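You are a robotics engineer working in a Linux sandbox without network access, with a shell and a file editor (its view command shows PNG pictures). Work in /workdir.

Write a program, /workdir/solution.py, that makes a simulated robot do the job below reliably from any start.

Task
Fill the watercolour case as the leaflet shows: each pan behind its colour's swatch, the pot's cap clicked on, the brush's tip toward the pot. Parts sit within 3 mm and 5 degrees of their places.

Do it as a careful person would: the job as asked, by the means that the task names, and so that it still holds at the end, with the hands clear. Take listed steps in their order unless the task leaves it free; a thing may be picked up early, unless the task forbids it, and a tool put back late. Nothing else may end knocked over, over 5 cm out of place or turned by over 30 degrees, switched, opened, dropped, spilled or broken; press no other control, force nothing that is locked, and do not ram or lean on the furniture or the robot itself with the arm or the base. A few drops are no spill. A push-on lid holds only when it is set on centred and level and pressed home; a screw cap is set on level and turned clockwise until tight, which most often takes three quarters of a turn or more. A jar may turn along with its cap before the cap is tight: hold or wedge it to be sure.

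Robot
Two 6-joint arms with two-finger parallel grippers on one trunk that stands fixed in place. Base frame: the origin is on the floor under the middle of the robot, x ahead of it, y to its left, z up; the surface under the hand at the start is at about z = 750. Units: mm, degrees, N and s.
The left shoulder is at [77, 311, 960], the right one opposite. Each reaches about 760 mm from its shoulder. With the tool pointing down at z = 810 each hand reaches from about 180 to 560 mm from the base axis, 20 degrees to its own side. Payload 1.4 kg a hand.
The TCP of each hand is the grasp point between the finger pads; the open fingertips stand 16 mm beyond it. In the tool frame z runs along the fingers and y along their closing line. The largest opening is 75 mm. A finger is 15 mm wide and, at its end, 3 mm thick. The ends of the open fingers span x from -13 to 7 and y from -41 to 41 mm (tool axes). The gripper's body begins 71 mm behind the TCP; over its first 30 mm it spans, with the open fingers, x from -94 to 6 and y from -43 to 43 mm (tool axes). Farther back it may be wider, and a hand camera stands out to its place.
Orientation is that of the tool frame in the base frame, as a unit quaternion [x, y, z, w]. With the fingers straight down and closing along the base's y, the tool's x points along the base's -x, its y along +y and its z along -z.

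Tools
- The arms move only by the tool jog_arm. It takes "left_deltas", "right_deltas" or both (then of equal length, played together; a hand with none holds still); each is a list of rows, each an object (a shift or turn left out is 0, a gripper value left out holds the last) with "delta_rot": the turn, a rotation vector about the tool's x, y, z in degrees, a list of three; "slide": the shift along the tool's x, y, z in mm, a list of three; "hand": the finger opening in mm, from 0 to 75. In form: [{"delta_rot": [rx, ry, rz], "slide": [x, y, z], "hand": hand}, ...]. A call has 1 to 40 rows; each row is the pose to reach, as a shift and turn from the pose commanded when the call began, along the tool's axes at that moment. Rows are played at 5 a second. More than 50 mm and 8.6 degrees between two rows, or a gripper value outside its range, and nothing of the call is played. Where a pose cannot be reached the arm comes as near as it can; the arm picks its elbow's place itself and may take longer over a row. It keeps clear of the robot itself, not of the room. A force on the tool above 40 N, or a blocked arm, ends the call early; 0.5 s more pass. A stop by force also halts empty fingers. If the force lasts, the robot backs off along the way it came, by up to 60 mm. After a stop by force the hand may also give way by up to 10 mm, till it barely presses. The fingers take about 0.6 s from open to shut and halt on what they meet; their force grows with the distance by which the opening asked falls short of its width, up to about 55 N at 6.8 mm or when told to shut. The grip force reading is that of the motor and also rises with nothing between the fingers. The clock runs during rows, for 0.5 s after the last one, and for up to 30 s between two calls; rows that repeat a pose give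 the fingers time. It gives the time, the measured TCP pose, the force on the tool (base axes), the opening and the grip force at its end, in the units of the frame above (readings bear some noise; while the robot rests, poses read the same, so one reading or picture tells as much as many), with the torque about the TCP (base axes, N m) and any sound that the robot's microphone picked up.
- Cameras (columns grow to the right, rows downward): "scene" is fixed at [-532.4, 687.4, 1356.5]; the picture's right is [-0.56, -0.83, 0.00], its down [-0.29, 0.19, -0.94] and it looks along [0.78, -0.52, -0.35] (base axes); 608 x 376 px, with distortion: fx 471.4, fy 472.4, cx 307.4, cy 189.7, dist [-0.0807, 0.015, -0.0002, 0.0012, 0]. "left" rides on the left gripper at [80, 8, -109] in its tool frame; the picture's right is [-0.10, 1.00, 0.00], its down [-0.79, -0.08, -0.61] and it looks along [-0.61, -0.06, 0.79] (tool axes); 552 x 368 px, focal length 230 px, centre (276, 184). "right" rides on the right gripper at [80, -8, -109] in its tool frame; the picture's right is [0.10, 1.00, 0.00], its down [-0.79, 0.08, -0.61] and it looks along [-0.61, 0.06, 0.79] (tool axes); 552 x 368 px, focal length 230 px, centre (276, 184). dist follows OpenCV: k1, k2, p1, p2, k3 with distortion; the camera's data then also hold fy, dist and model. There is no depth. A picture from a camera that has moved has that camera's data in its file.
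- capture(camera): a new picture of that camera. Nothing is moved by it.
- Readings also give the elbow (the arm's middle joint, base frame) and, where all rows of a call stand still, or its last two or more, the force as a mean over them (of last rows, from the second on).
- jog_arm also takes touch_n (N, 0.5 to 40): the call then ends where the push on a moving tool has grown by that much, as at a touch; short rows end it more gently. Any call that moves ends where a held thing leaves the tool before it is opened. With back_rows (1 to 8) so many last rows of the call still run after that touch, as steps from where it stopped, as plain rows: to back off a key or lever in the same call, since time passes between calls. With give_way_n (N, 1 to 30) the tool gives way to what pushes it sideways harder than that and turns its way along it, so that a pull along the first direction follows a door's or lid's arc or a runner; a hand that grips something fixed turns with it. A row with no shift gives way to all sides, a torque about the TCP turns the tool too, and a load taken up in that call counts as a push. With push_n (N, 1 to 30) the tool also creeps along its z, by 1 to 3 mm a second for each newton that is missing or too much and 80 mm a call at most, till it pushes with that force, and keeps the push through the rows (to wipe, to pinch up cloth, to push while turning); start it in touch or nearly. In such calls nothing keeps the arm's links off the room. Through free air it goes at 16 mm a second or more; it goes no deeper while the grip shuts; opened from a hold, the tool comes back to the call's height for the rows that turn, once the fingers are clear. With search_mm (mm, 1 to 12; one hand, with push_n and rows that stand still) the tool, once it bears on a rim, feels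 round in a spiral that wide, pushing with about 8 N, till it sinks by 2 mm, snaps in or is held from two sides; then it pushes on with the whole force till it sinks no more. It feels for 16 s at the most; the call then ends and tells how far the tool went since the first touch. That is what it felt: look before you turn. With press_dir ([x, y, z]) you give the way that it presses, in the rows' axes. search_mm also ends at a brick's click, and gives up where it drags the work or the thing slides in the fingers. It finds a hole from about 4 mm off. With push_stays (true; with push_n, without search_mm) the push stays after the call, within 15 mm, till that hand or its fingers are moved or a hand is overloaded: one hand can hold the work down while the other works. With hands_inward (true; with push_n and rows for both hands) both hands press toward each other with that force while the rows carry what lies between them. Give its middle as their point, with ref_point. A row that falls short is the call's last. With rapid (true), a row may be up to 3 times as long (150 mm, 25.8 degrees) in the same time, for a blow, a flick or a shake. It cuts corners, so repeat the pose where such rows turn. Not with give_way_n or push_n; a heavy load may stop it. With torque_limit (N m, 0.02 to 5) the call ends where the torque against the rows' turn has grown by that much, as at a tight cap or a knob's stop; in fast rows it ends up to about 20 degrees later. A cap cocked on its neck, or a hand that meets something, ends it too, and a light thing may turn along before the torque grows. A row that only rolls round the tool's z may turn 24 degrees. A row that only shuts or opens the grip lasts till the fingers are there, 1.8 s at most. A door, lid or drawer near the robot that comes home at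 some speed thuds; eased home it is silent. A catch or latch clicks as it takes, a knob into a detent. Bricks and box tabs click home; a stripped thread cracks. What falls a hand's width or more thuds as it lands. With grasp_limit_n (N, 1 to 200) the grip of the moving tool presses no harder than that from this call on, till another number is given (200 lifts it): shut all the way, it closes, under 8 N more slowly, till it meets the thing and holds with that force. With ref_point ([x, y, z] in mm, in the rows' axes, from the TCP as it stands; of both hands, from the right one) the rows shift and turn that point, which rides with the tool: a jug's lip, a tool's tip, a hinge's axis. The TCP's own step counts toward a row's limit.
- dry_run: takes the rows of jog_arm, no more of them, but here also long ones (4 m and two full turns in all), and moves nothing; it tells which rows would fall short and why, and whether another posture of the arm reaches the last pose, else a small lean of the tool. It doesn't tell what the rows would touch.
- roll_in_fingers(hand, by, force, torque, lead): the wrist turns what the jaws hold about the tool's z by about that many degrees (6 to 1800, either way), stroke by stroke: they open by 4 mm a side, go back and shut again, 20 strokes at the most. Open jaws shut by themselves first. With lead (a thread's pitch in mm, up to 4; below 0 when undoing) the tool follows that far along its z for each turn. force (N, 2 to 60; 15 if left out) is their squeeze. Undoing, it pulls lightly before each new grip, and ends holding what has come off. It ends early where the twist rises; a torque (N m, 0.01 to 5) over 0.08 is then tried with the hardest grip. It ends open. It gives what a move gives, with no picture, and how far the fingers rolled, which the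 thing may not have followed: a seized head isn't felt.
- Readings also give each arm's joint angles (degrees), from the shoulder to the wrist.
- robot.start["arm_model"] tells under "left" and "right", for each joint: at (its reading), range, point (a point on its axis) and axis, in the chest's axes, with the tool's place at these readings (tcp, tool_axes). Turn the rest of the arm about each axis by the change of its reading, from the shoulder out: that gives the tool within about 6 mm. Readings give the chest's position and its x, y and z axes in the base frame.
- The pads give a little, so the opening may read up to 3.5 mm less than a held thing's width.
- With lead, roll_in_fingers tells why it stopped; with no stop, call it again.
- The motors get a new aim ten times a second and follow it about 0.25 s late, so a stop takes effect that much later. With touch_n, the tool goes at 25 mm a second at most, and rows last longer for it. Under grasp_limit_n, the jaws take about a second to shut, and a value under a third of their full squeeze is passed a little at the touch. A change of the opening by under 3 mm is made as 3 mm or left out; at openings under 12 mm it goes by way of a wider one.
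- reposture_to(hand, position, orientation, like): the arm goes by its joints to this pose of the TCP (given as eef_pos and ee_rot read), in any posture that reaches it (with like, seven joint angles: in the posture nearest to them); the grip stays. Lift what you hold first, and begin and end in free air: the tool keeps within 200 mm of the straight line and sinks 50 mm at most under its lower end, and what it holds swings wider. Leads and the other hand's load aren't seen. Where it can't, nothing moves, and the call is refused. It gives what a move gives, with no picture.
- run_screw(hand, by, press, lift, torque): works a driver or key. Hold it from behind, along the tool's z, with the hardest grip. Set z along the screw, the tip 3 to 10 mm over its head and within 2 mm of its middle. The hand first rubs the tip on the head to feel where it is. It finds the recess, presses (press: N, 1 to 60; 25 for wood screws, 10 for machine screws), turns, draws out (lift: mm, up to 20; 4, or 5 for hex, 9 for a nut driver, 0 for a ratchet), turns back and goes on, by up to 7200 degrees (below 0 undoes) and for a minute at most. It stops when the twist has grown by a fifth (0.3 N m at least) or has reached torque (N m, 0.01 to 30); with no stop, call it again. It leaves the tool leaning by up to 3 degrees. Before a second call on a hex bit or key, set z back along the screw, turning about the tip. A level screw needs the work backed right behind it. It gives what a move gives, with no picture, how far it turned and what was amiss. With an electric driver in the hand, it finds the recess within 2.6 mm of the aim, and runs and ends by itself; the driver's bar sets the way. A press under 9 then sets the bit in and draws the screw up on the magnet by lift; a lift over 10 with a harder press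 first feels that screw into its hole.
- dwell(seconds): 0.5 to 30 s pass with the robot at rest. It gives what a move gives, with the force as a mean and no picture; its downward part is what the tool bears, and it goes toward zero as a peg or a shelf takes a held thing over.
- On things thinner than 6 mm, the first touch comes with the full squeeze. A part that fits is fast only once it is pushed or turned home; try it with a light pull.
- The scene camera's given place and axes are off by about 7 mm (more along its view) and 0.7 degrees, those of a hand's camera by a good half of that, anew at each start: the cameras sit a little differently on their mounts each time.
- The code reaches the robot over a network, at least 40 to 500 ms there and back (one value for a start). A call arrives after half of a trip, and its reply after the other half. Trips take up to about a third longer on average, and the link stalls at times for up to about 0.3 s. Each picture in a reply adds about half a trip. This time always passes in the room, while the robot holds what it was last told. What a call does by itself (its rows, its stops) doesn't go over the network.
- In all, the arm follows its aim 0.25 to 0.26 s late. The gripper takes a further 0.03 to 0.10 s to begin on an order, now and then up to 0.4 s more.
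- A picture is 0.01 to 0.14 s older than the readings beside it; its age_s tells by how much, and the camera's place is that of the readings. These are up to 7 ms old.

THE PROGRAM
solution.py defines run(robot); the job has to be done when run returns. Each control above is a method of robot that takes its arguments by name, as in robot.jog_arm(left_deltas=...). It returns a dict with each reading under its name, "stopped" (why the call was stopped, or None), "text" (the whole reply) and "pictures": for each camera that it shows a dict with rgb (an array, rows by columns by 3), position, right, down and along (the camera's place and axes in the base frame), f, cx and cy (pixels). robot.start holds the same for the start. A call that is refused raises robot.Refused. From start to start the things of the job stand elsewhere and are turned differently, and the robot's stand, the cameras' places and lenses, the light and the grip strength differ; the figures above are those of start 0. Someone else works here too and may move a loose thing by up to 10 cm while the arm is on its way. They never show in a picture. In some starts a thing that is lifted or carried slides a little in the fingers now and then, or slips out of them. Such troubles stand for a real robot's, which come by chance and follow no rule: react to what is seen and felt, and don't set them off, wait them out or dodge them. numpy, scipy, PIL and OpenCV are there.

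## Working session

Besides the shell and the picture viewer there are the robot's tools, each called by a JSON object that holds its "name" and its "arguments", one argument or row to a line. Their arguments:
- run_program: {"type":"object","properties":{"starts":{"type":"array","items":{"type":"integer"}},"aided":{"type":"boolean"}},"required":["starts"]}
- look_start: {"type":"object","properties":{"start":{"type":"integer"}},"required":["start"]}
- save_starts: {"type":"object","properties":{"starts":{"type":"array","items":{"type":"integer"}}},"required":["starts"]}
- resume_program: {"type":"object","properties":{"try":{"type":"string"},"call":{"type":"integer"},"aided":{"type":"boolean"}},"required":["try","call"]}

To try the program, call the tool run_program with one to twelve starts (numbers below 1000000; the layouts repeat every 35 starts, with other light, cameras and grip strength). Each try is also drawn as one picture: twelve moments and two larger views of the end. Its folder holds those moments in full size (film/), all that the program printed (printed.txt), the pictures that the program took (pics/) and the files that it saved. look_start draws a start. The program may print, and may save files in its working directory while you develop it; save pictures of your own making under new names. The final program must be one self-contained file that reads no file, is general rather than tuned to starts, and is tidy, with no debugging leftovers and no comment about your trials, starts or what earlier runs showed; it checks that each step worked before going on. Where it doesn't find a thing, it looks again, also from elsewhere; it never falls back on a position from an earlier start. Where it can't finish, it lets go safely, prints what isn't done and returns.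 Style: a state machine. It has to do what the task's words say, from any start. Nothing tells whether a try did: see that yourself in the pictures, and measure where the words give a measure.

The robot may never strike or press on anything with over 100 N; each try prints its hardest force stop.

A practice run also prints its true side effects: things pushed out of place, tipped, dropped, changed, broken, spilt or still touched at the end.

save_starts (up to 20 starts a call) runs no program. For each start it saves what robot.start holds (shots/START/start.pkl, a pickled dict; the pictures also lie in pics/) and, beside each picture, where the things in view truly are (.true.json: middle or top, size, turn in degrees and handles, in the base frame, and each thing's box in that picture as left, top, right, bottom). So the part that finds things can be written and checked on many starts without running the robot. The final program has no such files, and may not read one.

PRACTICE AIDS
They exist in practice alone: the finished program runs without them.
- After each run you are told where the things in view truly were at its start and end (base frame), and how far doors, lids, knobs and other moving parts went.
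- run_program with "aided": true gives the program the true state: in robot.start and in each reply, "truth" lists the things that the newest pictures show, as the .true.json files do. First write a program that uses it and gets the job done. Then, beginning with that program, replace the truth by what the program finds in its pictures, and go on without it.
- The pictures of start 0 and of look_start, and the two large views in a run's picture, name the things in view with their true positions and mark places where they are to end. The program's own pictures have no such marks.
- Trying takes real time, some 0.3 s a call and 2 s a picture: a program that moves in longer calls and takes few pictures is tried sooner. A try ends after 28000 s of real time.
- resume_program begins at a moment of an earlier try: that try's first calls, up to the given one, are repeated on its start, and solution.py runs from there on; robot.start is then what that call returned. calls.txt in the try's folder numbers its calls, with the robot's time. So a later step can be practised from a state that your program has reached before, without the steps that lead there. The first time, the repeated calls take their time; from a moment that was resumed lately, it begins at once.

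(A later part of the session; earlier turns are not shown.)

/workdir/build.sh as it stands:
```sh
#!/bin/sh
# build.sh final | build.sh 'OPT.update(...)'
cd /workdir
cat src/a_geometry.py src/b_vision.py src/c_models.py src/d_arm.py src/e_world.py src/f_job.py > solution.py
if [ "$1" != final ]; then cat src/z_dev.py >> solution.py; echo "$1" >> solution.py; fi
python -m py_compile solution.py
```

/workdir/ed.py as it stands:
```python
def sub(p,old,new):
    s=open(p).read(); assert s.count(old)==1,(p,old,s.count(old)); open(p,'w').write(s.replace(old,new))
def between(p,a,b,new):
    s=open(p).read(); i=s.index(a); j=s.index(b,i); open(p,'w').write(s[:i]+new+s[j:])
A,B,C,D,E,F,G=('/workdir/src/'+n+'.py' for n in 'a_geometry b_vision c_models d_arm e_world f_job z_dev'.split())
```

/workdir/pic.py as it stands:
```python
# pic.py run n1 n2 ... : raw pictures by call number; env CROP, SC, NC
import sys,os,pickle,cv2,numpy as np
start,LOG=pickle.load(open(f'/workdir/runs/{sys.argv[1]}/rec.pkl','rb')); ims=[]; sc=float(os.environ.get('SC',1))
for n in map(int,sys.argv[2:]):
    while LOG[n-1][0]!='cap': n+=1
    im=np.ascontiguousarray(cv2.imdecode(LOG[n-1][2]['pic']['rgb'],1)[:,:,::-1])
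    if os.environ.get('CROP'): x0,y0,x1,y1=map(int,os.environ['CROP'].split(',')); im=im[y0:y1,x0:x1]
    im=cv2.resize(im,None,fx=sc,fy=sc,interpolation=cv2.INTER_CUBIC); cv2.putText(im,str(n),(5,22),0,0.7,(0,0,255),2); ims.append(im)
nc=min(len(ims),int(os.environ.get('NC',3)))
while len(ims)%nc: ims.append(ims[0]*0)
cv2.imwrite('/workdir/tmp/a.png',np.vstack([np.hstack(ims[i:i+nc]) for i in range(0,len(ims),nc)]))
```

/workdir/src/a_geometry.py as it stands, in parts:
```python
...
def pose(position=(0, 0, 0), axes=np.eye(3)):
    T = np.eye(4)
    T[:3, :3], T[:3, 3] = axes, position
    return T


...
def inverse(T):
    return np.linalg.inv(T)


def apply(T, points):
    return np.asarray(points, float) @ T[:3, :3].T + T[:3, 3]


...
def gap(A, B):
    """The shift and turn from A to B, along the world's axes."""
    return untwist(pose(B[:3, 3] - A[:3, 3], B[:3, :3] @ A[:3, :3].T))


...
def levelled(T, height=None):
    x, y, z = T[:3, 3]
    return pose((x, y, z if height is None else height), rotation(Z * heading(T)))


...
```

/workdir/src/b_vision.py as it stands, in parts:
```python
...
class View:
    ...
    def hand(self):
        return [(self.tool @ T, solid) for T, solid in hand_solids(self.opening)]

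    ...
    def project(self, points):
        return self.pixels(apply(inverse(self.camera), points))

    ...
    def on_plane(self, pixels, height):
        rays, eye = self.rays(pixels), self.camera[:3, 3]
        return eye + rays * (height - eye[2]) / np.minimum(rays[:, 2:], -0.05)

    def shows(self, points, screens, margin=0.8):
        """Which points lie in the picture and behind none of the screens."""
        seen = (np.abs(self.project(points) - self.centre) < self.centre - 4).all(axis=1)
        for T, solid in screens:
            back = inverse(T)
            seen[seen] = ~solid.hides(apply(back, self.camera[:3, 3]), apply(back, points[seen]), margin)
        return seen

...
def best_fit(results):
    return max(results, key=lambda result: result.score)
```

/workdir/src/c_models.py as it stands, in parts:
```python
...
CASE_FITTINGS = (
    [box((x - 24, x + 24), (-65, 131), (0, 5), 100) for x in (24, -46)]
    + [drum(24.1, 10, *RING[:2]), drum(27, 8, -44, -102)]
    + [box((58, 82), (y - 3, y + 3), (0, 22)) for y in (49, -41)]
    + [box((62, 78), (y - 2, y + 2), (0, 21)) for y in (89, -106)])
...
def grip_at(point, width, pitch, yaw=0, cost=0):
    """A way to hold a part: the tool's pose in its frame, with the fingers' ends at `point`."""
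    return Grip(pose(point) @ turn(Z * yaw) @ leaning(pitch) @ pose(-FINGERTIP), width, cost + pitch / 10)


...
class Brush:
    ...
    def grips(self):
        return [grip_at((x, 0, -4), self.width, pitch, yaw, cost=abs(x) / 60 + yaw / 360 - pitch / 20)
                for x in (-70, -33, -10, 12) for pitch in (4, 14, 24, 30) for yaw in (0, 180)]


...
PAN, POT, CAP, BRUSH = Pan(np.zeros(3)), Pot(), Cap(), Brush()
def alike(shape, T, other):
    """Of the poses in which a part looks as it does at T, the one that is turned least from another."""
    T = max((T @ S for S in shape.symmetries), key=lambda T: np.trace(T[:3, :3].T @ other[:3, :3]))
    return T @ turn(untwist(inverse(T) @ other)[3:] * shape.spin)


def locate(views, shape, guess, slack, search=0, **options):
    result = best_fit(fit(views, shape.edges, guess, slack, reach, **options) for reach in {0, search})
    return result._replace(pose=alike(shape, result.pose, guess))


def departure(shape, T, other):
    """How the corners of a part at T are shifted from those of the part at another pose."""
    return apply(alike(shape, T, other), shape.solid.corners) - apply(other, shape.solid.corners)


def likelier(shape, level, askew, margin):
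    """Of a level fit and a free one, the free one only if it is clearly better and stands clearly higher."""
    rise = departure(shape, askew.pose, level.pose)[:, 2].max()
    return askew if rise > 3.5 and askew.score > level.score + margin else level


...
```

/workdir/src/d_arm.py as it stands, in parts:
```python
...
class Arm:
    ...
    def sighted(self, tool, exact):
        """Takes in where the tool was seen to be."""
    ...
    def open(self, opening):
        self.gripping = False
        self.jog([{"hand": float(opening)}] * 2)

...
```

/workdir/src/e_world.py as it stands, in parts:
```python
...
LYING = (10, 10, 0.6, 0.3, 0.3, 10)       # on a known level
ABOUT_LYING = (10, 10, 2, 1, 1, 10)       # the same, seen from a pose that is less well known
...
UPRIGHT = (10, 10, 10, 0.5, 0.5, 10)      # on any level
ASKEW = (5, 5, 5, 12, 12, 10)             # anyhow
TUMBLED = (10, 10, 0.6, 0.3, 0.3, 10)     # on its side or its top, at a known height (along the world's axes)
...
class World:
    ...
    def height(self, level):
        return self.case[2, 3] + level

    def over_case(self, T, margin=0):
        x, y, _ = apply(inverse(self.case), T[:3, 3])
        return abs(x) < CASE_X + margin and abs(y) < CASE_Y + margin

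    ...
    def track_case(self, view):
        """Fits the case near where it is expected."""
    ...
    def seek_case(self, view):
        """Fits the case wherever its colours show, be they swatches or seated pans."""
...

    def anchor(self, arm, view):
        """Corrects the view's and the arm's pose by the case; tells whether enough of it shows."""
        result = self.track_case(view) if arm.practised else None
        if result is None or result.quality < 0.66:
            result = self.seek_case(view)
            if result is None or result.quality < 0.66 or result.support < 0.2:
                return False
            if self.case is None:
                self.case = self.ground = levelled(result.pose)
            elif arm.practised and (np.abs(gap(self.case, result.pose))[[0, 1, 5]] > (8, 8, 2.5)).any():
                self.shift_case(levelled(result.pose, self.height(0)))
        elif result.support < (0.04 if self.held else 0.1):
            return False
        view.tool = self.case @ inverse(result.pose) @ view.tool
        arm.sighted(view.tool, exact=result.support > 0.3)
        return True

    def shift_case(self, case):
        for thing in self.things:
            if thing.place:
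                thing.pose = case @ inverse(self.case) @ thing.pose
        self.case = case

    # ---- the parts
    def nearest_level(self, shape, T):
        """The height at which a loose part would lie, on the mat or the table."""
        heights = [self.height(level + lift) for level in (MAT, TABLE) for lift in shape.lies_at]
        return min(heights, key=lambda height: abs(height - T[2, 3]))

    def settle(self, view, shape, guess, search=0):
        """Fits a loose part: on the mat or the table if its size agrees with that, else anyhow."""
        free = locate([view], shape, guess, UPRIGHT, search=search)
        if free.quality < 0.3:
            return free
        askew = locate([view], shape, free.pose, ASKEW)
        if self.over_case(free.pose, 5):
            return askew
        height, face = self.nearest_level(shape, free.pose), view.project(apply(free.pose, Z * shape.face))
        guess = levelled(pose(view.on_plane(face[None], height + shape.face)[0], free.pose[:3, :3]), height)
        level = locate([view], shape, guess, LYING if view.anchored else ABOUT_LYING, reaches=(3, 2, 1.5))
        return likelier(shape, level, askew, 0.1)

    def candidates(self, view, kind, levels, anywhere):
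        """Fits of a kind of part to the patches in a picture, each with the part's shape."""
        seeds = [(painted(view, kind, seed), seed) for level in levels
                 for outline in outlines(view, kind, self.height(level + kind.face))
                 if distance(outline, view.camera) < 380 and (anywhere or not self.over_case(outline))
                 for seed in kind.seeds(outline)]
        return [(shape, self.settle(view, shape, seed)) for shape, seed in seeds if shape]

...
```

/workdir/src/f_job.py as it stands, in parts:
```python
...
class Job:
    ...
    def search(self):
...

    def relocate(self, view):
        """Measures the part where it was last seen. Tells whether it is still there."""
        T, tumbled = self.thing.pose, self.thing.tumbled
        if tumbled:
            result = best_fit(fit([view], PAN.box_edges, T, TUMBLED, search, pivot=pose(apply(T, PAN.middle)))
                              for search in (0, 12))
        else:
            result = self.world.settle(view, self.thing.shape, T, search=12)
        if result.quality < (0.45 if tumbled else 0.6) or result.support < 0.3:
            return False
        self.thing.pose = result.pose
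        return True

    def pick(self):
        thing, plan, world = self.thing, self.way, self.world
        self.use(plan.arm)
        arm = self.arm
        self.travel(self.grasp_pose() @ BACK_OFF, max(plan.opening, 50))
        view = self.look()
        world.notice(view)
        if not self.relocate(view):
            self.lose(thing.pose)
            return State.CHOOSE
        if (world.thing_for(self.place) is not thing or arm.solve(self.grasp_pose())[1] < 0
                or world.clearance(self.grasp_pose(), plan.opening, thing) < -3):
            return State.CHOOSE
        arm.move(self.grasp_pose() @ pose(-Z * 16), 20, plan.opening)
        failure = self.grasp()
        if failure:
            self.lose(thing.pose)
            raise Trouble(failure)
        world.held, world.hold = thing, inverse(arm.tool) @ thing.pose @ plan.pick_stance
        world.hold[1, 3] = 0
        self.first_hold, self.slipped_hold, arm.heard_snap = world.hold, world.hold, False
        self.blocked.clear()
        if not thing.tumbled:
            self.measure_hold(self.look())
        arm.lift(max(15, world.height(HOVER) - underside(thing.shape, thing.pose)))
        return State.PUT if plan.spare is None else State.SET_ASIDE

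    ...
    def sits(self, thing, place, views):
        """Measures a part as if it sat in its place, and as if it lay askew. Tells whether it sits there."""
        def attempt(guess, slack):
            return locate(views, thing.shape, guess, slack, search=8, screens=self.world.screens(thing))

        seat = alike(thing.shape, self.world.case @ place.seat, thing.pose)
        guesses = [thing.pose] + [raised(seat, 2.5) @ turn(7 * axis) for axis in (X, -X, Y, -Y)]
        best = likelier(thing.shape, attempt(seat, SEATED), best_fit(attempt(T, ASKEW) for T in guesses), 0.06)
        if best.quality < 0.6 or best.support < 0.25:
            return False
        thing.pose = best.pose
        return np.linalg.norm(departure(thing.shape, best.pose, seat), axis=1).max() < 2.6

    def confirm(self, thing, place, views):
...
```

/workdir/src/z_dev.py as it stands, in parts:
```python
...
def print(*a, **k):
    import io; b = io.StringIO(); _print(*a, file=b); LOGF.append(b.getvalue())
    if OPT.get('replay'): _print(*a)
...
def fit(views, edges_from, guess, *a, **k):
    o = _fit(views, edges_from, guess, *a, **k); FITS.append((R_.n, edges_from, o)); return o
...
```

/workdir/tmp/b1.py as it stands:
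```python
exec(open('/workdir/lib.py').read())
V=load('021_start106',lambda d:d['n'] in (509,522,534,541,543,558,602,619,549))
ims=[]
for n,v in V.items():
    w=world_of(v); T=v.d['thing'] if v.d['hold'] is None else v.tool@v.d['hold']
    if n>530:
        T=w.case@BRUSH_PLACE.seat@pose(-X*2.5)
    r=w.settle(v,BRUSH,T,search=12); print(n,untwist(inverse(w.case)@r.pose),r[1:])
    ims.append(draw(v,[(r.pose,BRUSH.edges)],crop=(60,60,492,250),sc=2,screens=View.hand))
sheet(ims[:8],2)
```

View /workdir/tmp/a.png

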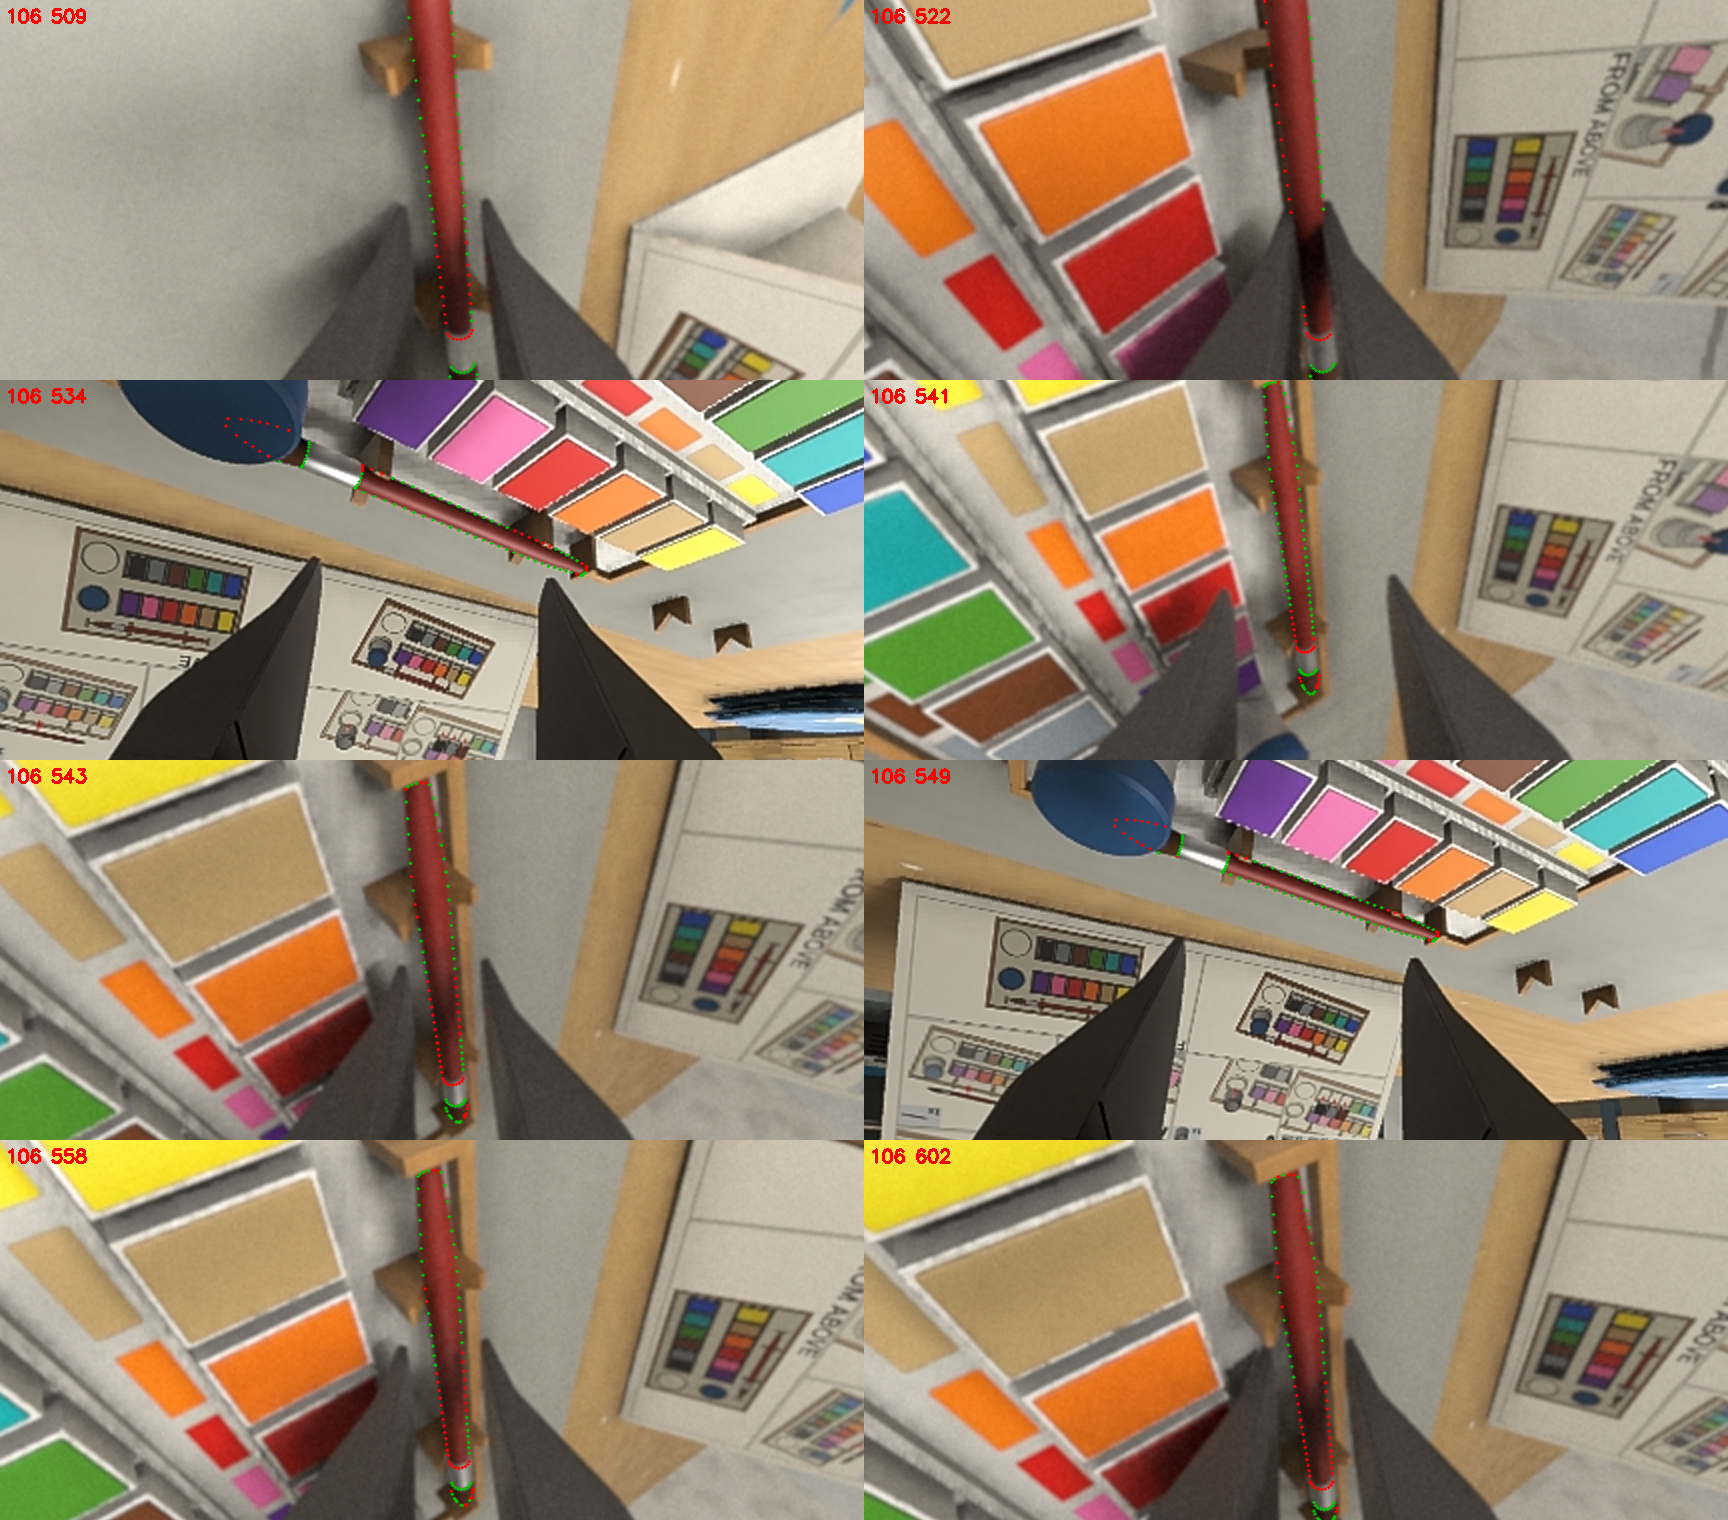

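```bash
cd /workdir && cat > tmp/st2.py <<'E'
import re,glob,numpy as np
for f in sorted(glob.glob('runs/01[2-5]*/log.txt')+glob.glob('runs/02[1-9]*/log.txt')):
    cur=None; out=[]
    for l in open(f):
        if l.startswith('== PLAN'):
            cur=None
            if 'brush' in l: cur=[' '.join(l.split()[3:4]+l.split()[6:8]+l.split()[10:-2]),[],[],[]]; out.append(cur)
        elif cur is not None:
            m=re.search(r'(hold|SLIP) \[(.*?)\].* at \[(.*?)\] err\[(.*?)\]',l)
            if m: cur[1].append(float(m[4].split()[1])); cur[3]=[m[2],m[3]]
            m=re.search(r'(sits|SITS NOT) brush \[(.*?)\]',l)
            if m: cur[2].append((m[1],m[2].split()[0],m[2].split()[2]))
    for c in out:
        if c[1]: print(f[5:17],c[0],'err y %.1f'%np.median(c[1]),c[3],c[2][-1:])
E
python tmp/st2.py; SC=1.4 NC=2 python pic.py 021_start106 509 522
```

```text
012_start0/l left pitch 4 -10.0 16.0 40.0 err y -0.5 ['-0.5 0.0 0.4', '-0.5 0.1 0.6 0.1 0.1 0.2'] [('sits', '-0.6', '0.0')]
012_start27/ left pitch 24 -38.0 32.0 48.0 err y -1.2 ['-1.2 -0.3 0.2', '0.6 -0.1 2.0 0.0 -0.3 0.5'] [('SITS NOT', '1.4', '0.1')]
013_start2/l right pitch 14 14.0 56.00000000000001 16.0 err y -3.1 ['-0.1 0.5 6.8', '-0.4 -2.0 2.6 -2.8 0.0 -1.1'] [('SITS NOT', '-2.7', '0.2')]
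013_start2/l right pitch 4 -10.0 16.0 16.0 err y 0.0 ['0.5 -1.7 0.4', '-0.1 -0.5 0.8 0.3 0.0 -0.3'] [('sits', '0.9', '0.0')]
013_start22/ left pitch 14 -12.0 32.0 48.0 err y -0.3 ['0.4 0.8 5.4', '0.0 -1.7 2.2 -0.2 -0.5 0.0'] [('sits', '0.6', '0.6')]
013_start4/l left pitch 4 -10.0 16.0 24.0 err y 0.9 ['-1.7 -0.9 0.8', '-0.2 0.1 2.7 0.1 0.1 0.1'] [('sits', '0.2', '1.7')]
014_start17/ left pitch 4 -10.0 32.0 48.0 err y 1.1 ['0.5 0.1 3.6', '0.7 -0.4 5.3 -1.3 -0.6 -0.1'] [('sits', '1.7', '0.1')]
014_start18/ right pitch 14 14.0 56.00000000000001 7.999999999999998 err y -0.3 ['0.1 -0.9 -0.3', '-0.3 1.2 2.5 -0.4 0.3 0.0'] [('sits', '-2.1', '0.0')]
014_start25/ left pitch 4 -10.0 32.0 48.0 err y 1.4 ['-1.1 1.0 0.7', '1.7 -0.3 4.6 -0.9 -0.4 0.0'] [('sits', '1.1', '0.2')]
014_start31/ left pitch 4 -10.0 16.0 24.0 err y -2.4 ['-0.1 1.8 -0.6', '0.4 1.1 3.1 0.8 -0.1 0.5'] [('SITS NOT', '-3.4', '2.3')]
014_start31/ left pitch 4 -10.0 24.0 24.0 err y -0.5 ['0.9 -0.1 0.7', '-0.6 0.5 1.4 -0.1 0.2 0.3'] [('sits', '0.6', '0.1')]
015_start103 right pitch 14 14.0 56.00000000000001 7.999999999999998 err y -2.0 ['0.3 -0.3 0.2', '-0.4 -0.3 12.6 0.1 0.2 0.1'] []
015_start103 right pitch 4 -10.0 0.0 16.0 err y -0.1 ['-0.2 1.0 -0.5', '0.0 -0.6 1.0 -0.5 -0.1 0.3'] [('sits', '0.7', '0.1')]
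015_start71/ left pitch 4 -10.0 24.0 48.0 err y 0.9 ['-0.5 0.1 0.0', '-0.1 0.9 2.9 -0.1 0.1 0.6'] [('sits', '-0.3', '0.0')]
015_start73/ left pitch 4 -10.0 16.0 48.0 err y 0.0 ['-1.7 -0.1 0.3', '0.9 1.0 1.7 0.2 0.1 0.2'] [('sits', '-1.3', '0.0')]
015_start75/ left pitch 4 -10.0 16.0 48.0 err y -0.1 ['0.0 0.6 0.0', '0.0 1.0 1.2 -0.2 -0.5 0.2'] [('sits', '-1.2', '0.0')]
015_start76/ left pitch 4 -10.0 16.0 40.0 err y 0.7 ['0.7 -1.8 0.4', '-0.8 -0.3 2.4 0.1 -0.1 0.3'] [('sits', '0.8', '0.0')]
015_start77/ left pitch 4 -10.0 24.0 48.0 err y -0.3 ['-1.3 0.4 0.3', '-0.9 0.4 4.9 -0.6 -0.2 0.1'] [('sits', '-0.5', '0.1')]
015_start78/ left pitch 4 -10.0 16.0 32.0 err y 1.7 ['0.4 -1.6 1.0', '0.4 -0.1 5.1 -0.9 -0.8 0.0'] [('SITS NOT', '1.3', '2.0')]
015_start78/ left pitch 4 -10.0 32.0 32.0 err y 1.5 ['1.0 -1.6 1.5', '0.9 -0.6 5.1 -1.3 -0.6 -0.2'] [('sits', '0.8', '0.0')]
015_start79/ left pitch 4 -10.0 16.0 40.0 err y -0.1 ['-0.1 0.0 0.1', '0.7 2.3 2.1 -0.1 -0.4 0.2'] [('SITS NOT', '-2.5', '0.1')]
015_start79/ left pitch 4 -33.0 32.0 32.0 err y -2.0 ['1.8 0.4 0.1', '-1.0 -1.0 1.5 0.1 0.1 -0.1'] [('sits', '-1.5', '0.0')]
021_start106 left pitch 4 -10.0 24.0 48.0 err y -2.7 ['0.4 -0.5 -0.7', '1.4 0.8 5.4 1.0 -0.6 0.5'] [('SITS NOT', '-3.0', '0.2')]
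021_start107 right pitch 24 17.0 40.0 7.999999999999998 err y -2.2 ['1.5 -2.1 -0.3', '-1.0 -0.5 3.3 0.2 0.0 0.7'] [('sits', '-1.9', '0.0')]
021_start109 left pitch 4 -10.0 16.0 24.0 err y 0.0 ['-0.7 0.3 0.2', '0.2 0.5 1.7 0.1 0.1 0.1'] [('sits', '-0.1', '0.1')]
021_start112 left pitch 4 -10.0 24.0 48.0 err y 1.8 ['1.0 -0.7 1.3', '1.3 0.0 5.8 -1.2 -1.0 0.3'] [('sits', '0.5', '0.0')]
021_start122 left pitch 4 -10.0 32.0 48.0 err y -1.3 ['-0.1 0.2 0.3', '0.2 -1.0 1.6 -0.8 -0.1 -0.2'] [('sits', '-0.9', '0.0')]
021_start127 left pitch 24 -15.0 32.0 40.0 err y -0.9 ['-0.4 0.6 -0.1', '1.6 -0.6 1.8 0.0 -0.3 0.2'] [('sits', '-1.4', '0.0')]
```

View /workdir/tmp/a.png

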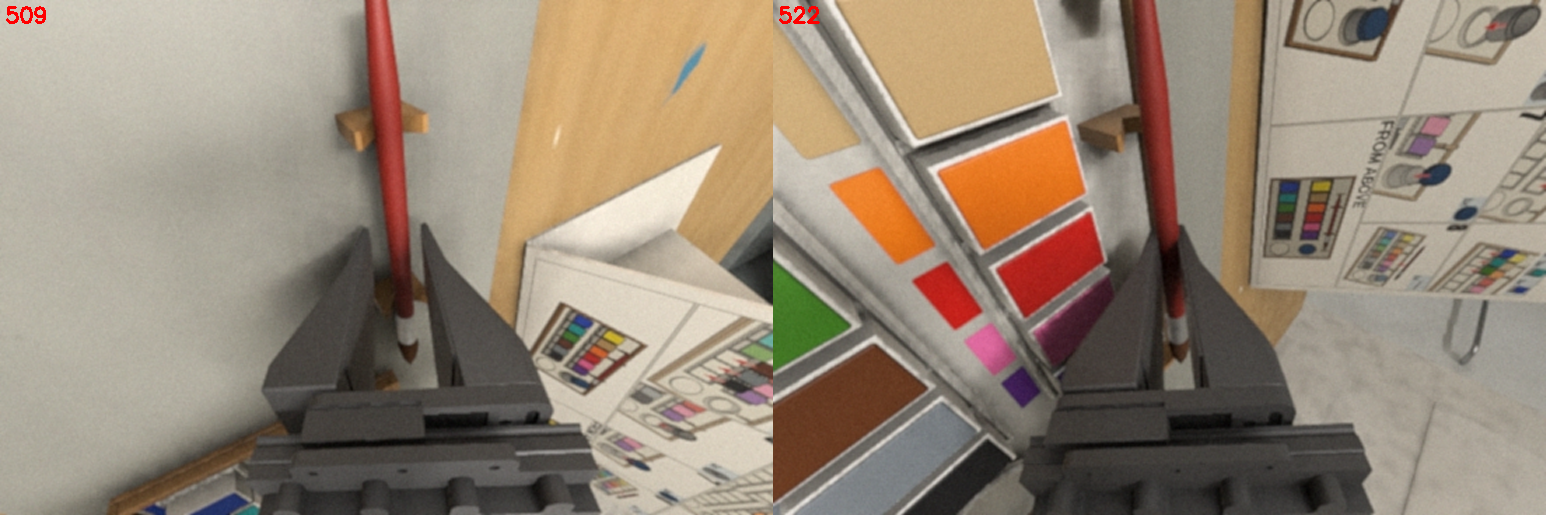

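```bash
cd /workdir && cp -r src src_v2 && python - <<'E'
from ed import *
between(E,'    def anchor(self, arm, view):','    def shift_case(','''    def anchor(self, arm, view):
        """Corrects the view's and the arm's pose by the case; tells whether enough of it shows."""
        def sound(result):
            return result is not None and result.quality > (0.66 if result.support > 0.3 else 0.78)

        result = self.track_case(view) if arm.practised else None
        if not sound(result):
            result = self.seek_case(view)
            if not sound(result) or result.support < 0.2:
                return False
            if self.case is None:
                self.case = self.ground = levelled(result.pose)
            elif arm.practised and (np.abs(gap(self.case, result.pose))[[0, 1, 5]] > (8, 8, 2.5)).any():
                if result.quality < 0.78 or result.support < 0.3:
                    return False
                self.shift_case(levelled(result.pose, self.height(0)))
        elif result.support < (0.04 if self.held else 0.1):
            return False
        view.tool = self.case @ inverse(result.pose) @ view.tool
        arm.sighted(view.tool, exact=result.support > 0.3)
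        return True

''')
between(F,'    def relocate(self, view):','    def pick(self):','''    def relocate(self, view):
        """Measures the part where it was last seen. Tells whether it is still there."""
        thing = self.thing
        for search in (12, 24):
            if thing.tumbled:
                pivot = pose(apply(thing.pose, PAN.middle))
                result = best_fit(fit([view], PAN.box_edges, thing.pose, TUMBLED, reach, pivot=pivot)
                                  for reach in (0, search))
            else:
                result = self.world.settle(view, thing.shape, thing.pose, search)
            if result.quality > (0.45 if thing.tumbled or thing.shape is BRUSH else 0.6) and result.support > 0.3:
                thing.pose = result.pose
                return True
        return False

''')
sub(C,'''    result = best_fit(fit(views, shape.edges, guess, slack, reach, **options) for reach in {0, search})
''','''    """Fits a part. The brush's long edges hold it only sideways, so it is also tried further along."""
    starts = [guess @ pose(X * slide) for slide in ((0, 2, -2, 4, -4) if shape is BRUSH else (0,))]
    result = best_fit([fit(views, shape.edges, start, slack, **options) for start in starts]
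                      + [fit(views, shape.edges, guess, slack, search, **options)] * (search > 0) if search else [])
''')
E
grep -n "def locate" -A8 src/c_models.py
```

```text
353:def locate(views, shape, guess, slack, search=0, **options):
354-    """Fits a part. The brush's long edges hold it only sideways, so it is also tried further along."""
355-    starts = [guess @ pose(X * slide) for slide in ((0, 2, -2, 4, -4) if shape is BRUSH else (0,))]
356-    result = best_fit([fit(views, shape.edges, start, slack, **options) for start in starts]
357-                      + [fit(views, shape.edges, guess, slack, search, **options)] * (search > 0) if search else [])
358-    return result._replace(pose=alike(shape, result.pose, guess))
359-
360-
361-def departure(shape, T, other):
```

```bash
cd /workdir && python - <<'E'
from ed import *
between(C,'def locate(','def departure(','''def locate(views, shape, guess, slack, search=0, **options):
    """Fits a part. The brush's long edges hold it only sideways, so it is tried at several points along them."""
    starts = [guess @ pose(X * slide) for slide in ((0, 2, -2, 4, -4) if shape is BRUSH else (0,))]
    result = best_fit(fit(views, shape.edges, T, slack, reach, **options) for T in starts for reach in {0, search})
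    return result._replace(pose=alike(shape, result.pose, guess))


''')
between(C,'''        return [grip_at((x, 0, -4)''','''

PANS =''','''        """From the best of them the camera looks straight down on the handle's end."""
        return [grip_at((x, 0, -4), self.width, pitch, yaw, cost=abs(x + 25) / 30 + yaw / 360 - pitch / 20)
                for x in (-70, -33, -25, -10, 12) for pitch in (4, 14, 24, 30) for yaw in (0, 180)]
''')
sub(F,'''        return np.linalg.norm(departure(thing.shape, best.pose, seat), axis=1).max() < 2.6
''','''        leeway = (4.2 if place is BRUSH_PLACE else 2.6, 2.6, 2.6)     # the brush has play between its stops
        return np.linalg.norm(departure(thing.shape, best.pose, seat) @ seat[:3, :3] / leeway, axis=1).max() < 1
''')
between(E,'    def settle(self','    def candidates(','''    def settle(self, view, shape, guess, search=0):
        """Fits a loose part: on the mat or the table if its size agrees with that, else anyhow."""
        def screens(view):
            return view.hand() + [(self.case, solid) for solid in CASE_FITTINGS if self.over_case(guess)]

        free = locate([view], shape, guess, UPRIGHT, search, screens=screens)
        if free.quality < 0.3:
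            return free
        askew = locate([view], shape, free.pose, ASKEW, screens=screens)
        if self.over_case(free.pose, 5):
            return askew
        height, face = self.nearest_level(shape, free.pose), view.project(apply(free.pose, Z * shape.face))
        start = levelled(pose(view.on_plane(face[None], height + shape.face)[0], free.pose[:3, :3]), height)
        level = locate([view], shape, start, LYING if view.anchored else ABOUT_LYING, reaches=(3, 2, 1.5))
        return likelier(shape, level, askew, 0.1)

''')
E
OMP_NUM_THREADS=1 python tmp/b1.py; ./build.sh "OPT.update(only=['brush'])"
```

```text
509 [100.38 254.91   9.07   0.38   0.38 -90.13] (np.float64(0.7558139534883721), np.float64(0.6842105263157895), np.float64(0.5171006978491993))
522 [ 68.06  -5.7   30.58  38.59 -36.23 -83.02] (np.float64(0.5757575757575758), np.float64(0.4), np.float64(0.4869881623348146))
534 [ 69.61  -5.31  18.25   0.29   0.29 -89.75] (np.float64(0.7674418604651163), np.float64(0.6947368421052632), np.float64(0.4713970946809232))
541 [ 71.86 -11.08  15.64  -0.58  -0.58 -90.3 ] (np.float64(0.7692307692307693), np.float64(0.631578947368421), np.float64(0.4039656768031248))
543 [ 70.59  -9.39  17.35  -0.09  -0.09 -90.03] (np.float64(0.5897435897435898), np.float64(0.4842105263157895), np.float64(0.34267541853941363))
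549 [ 69.73  -5.31  18.21   0.31   0.31 -89.76] (np.float64(0.7831325301204819), np.float64(0.6770833333333334), np.float64(0.4887347134941214))
558 [ 70.95  -8.    17.14  -1.06  -1.06 -90.63] (np.float64(0.5789473684210527), np.float64(0.4631578947368421), np.float64(0.3446418350316294))
602 [ 70.5   -8.92  18.13  -0.04  -0.04 -89.7 ] (np.float64(0.5569620253164557), np.float64(0.4631578947368421), np.float64(0.3614190211912569))
619 [ 69.97  -7.64  18.68   0.26   0.27 -89.57] (np.float64(0.5526315789473685), np.float64(0.4421052631578947), np.float64(0.3639431372773501))
```

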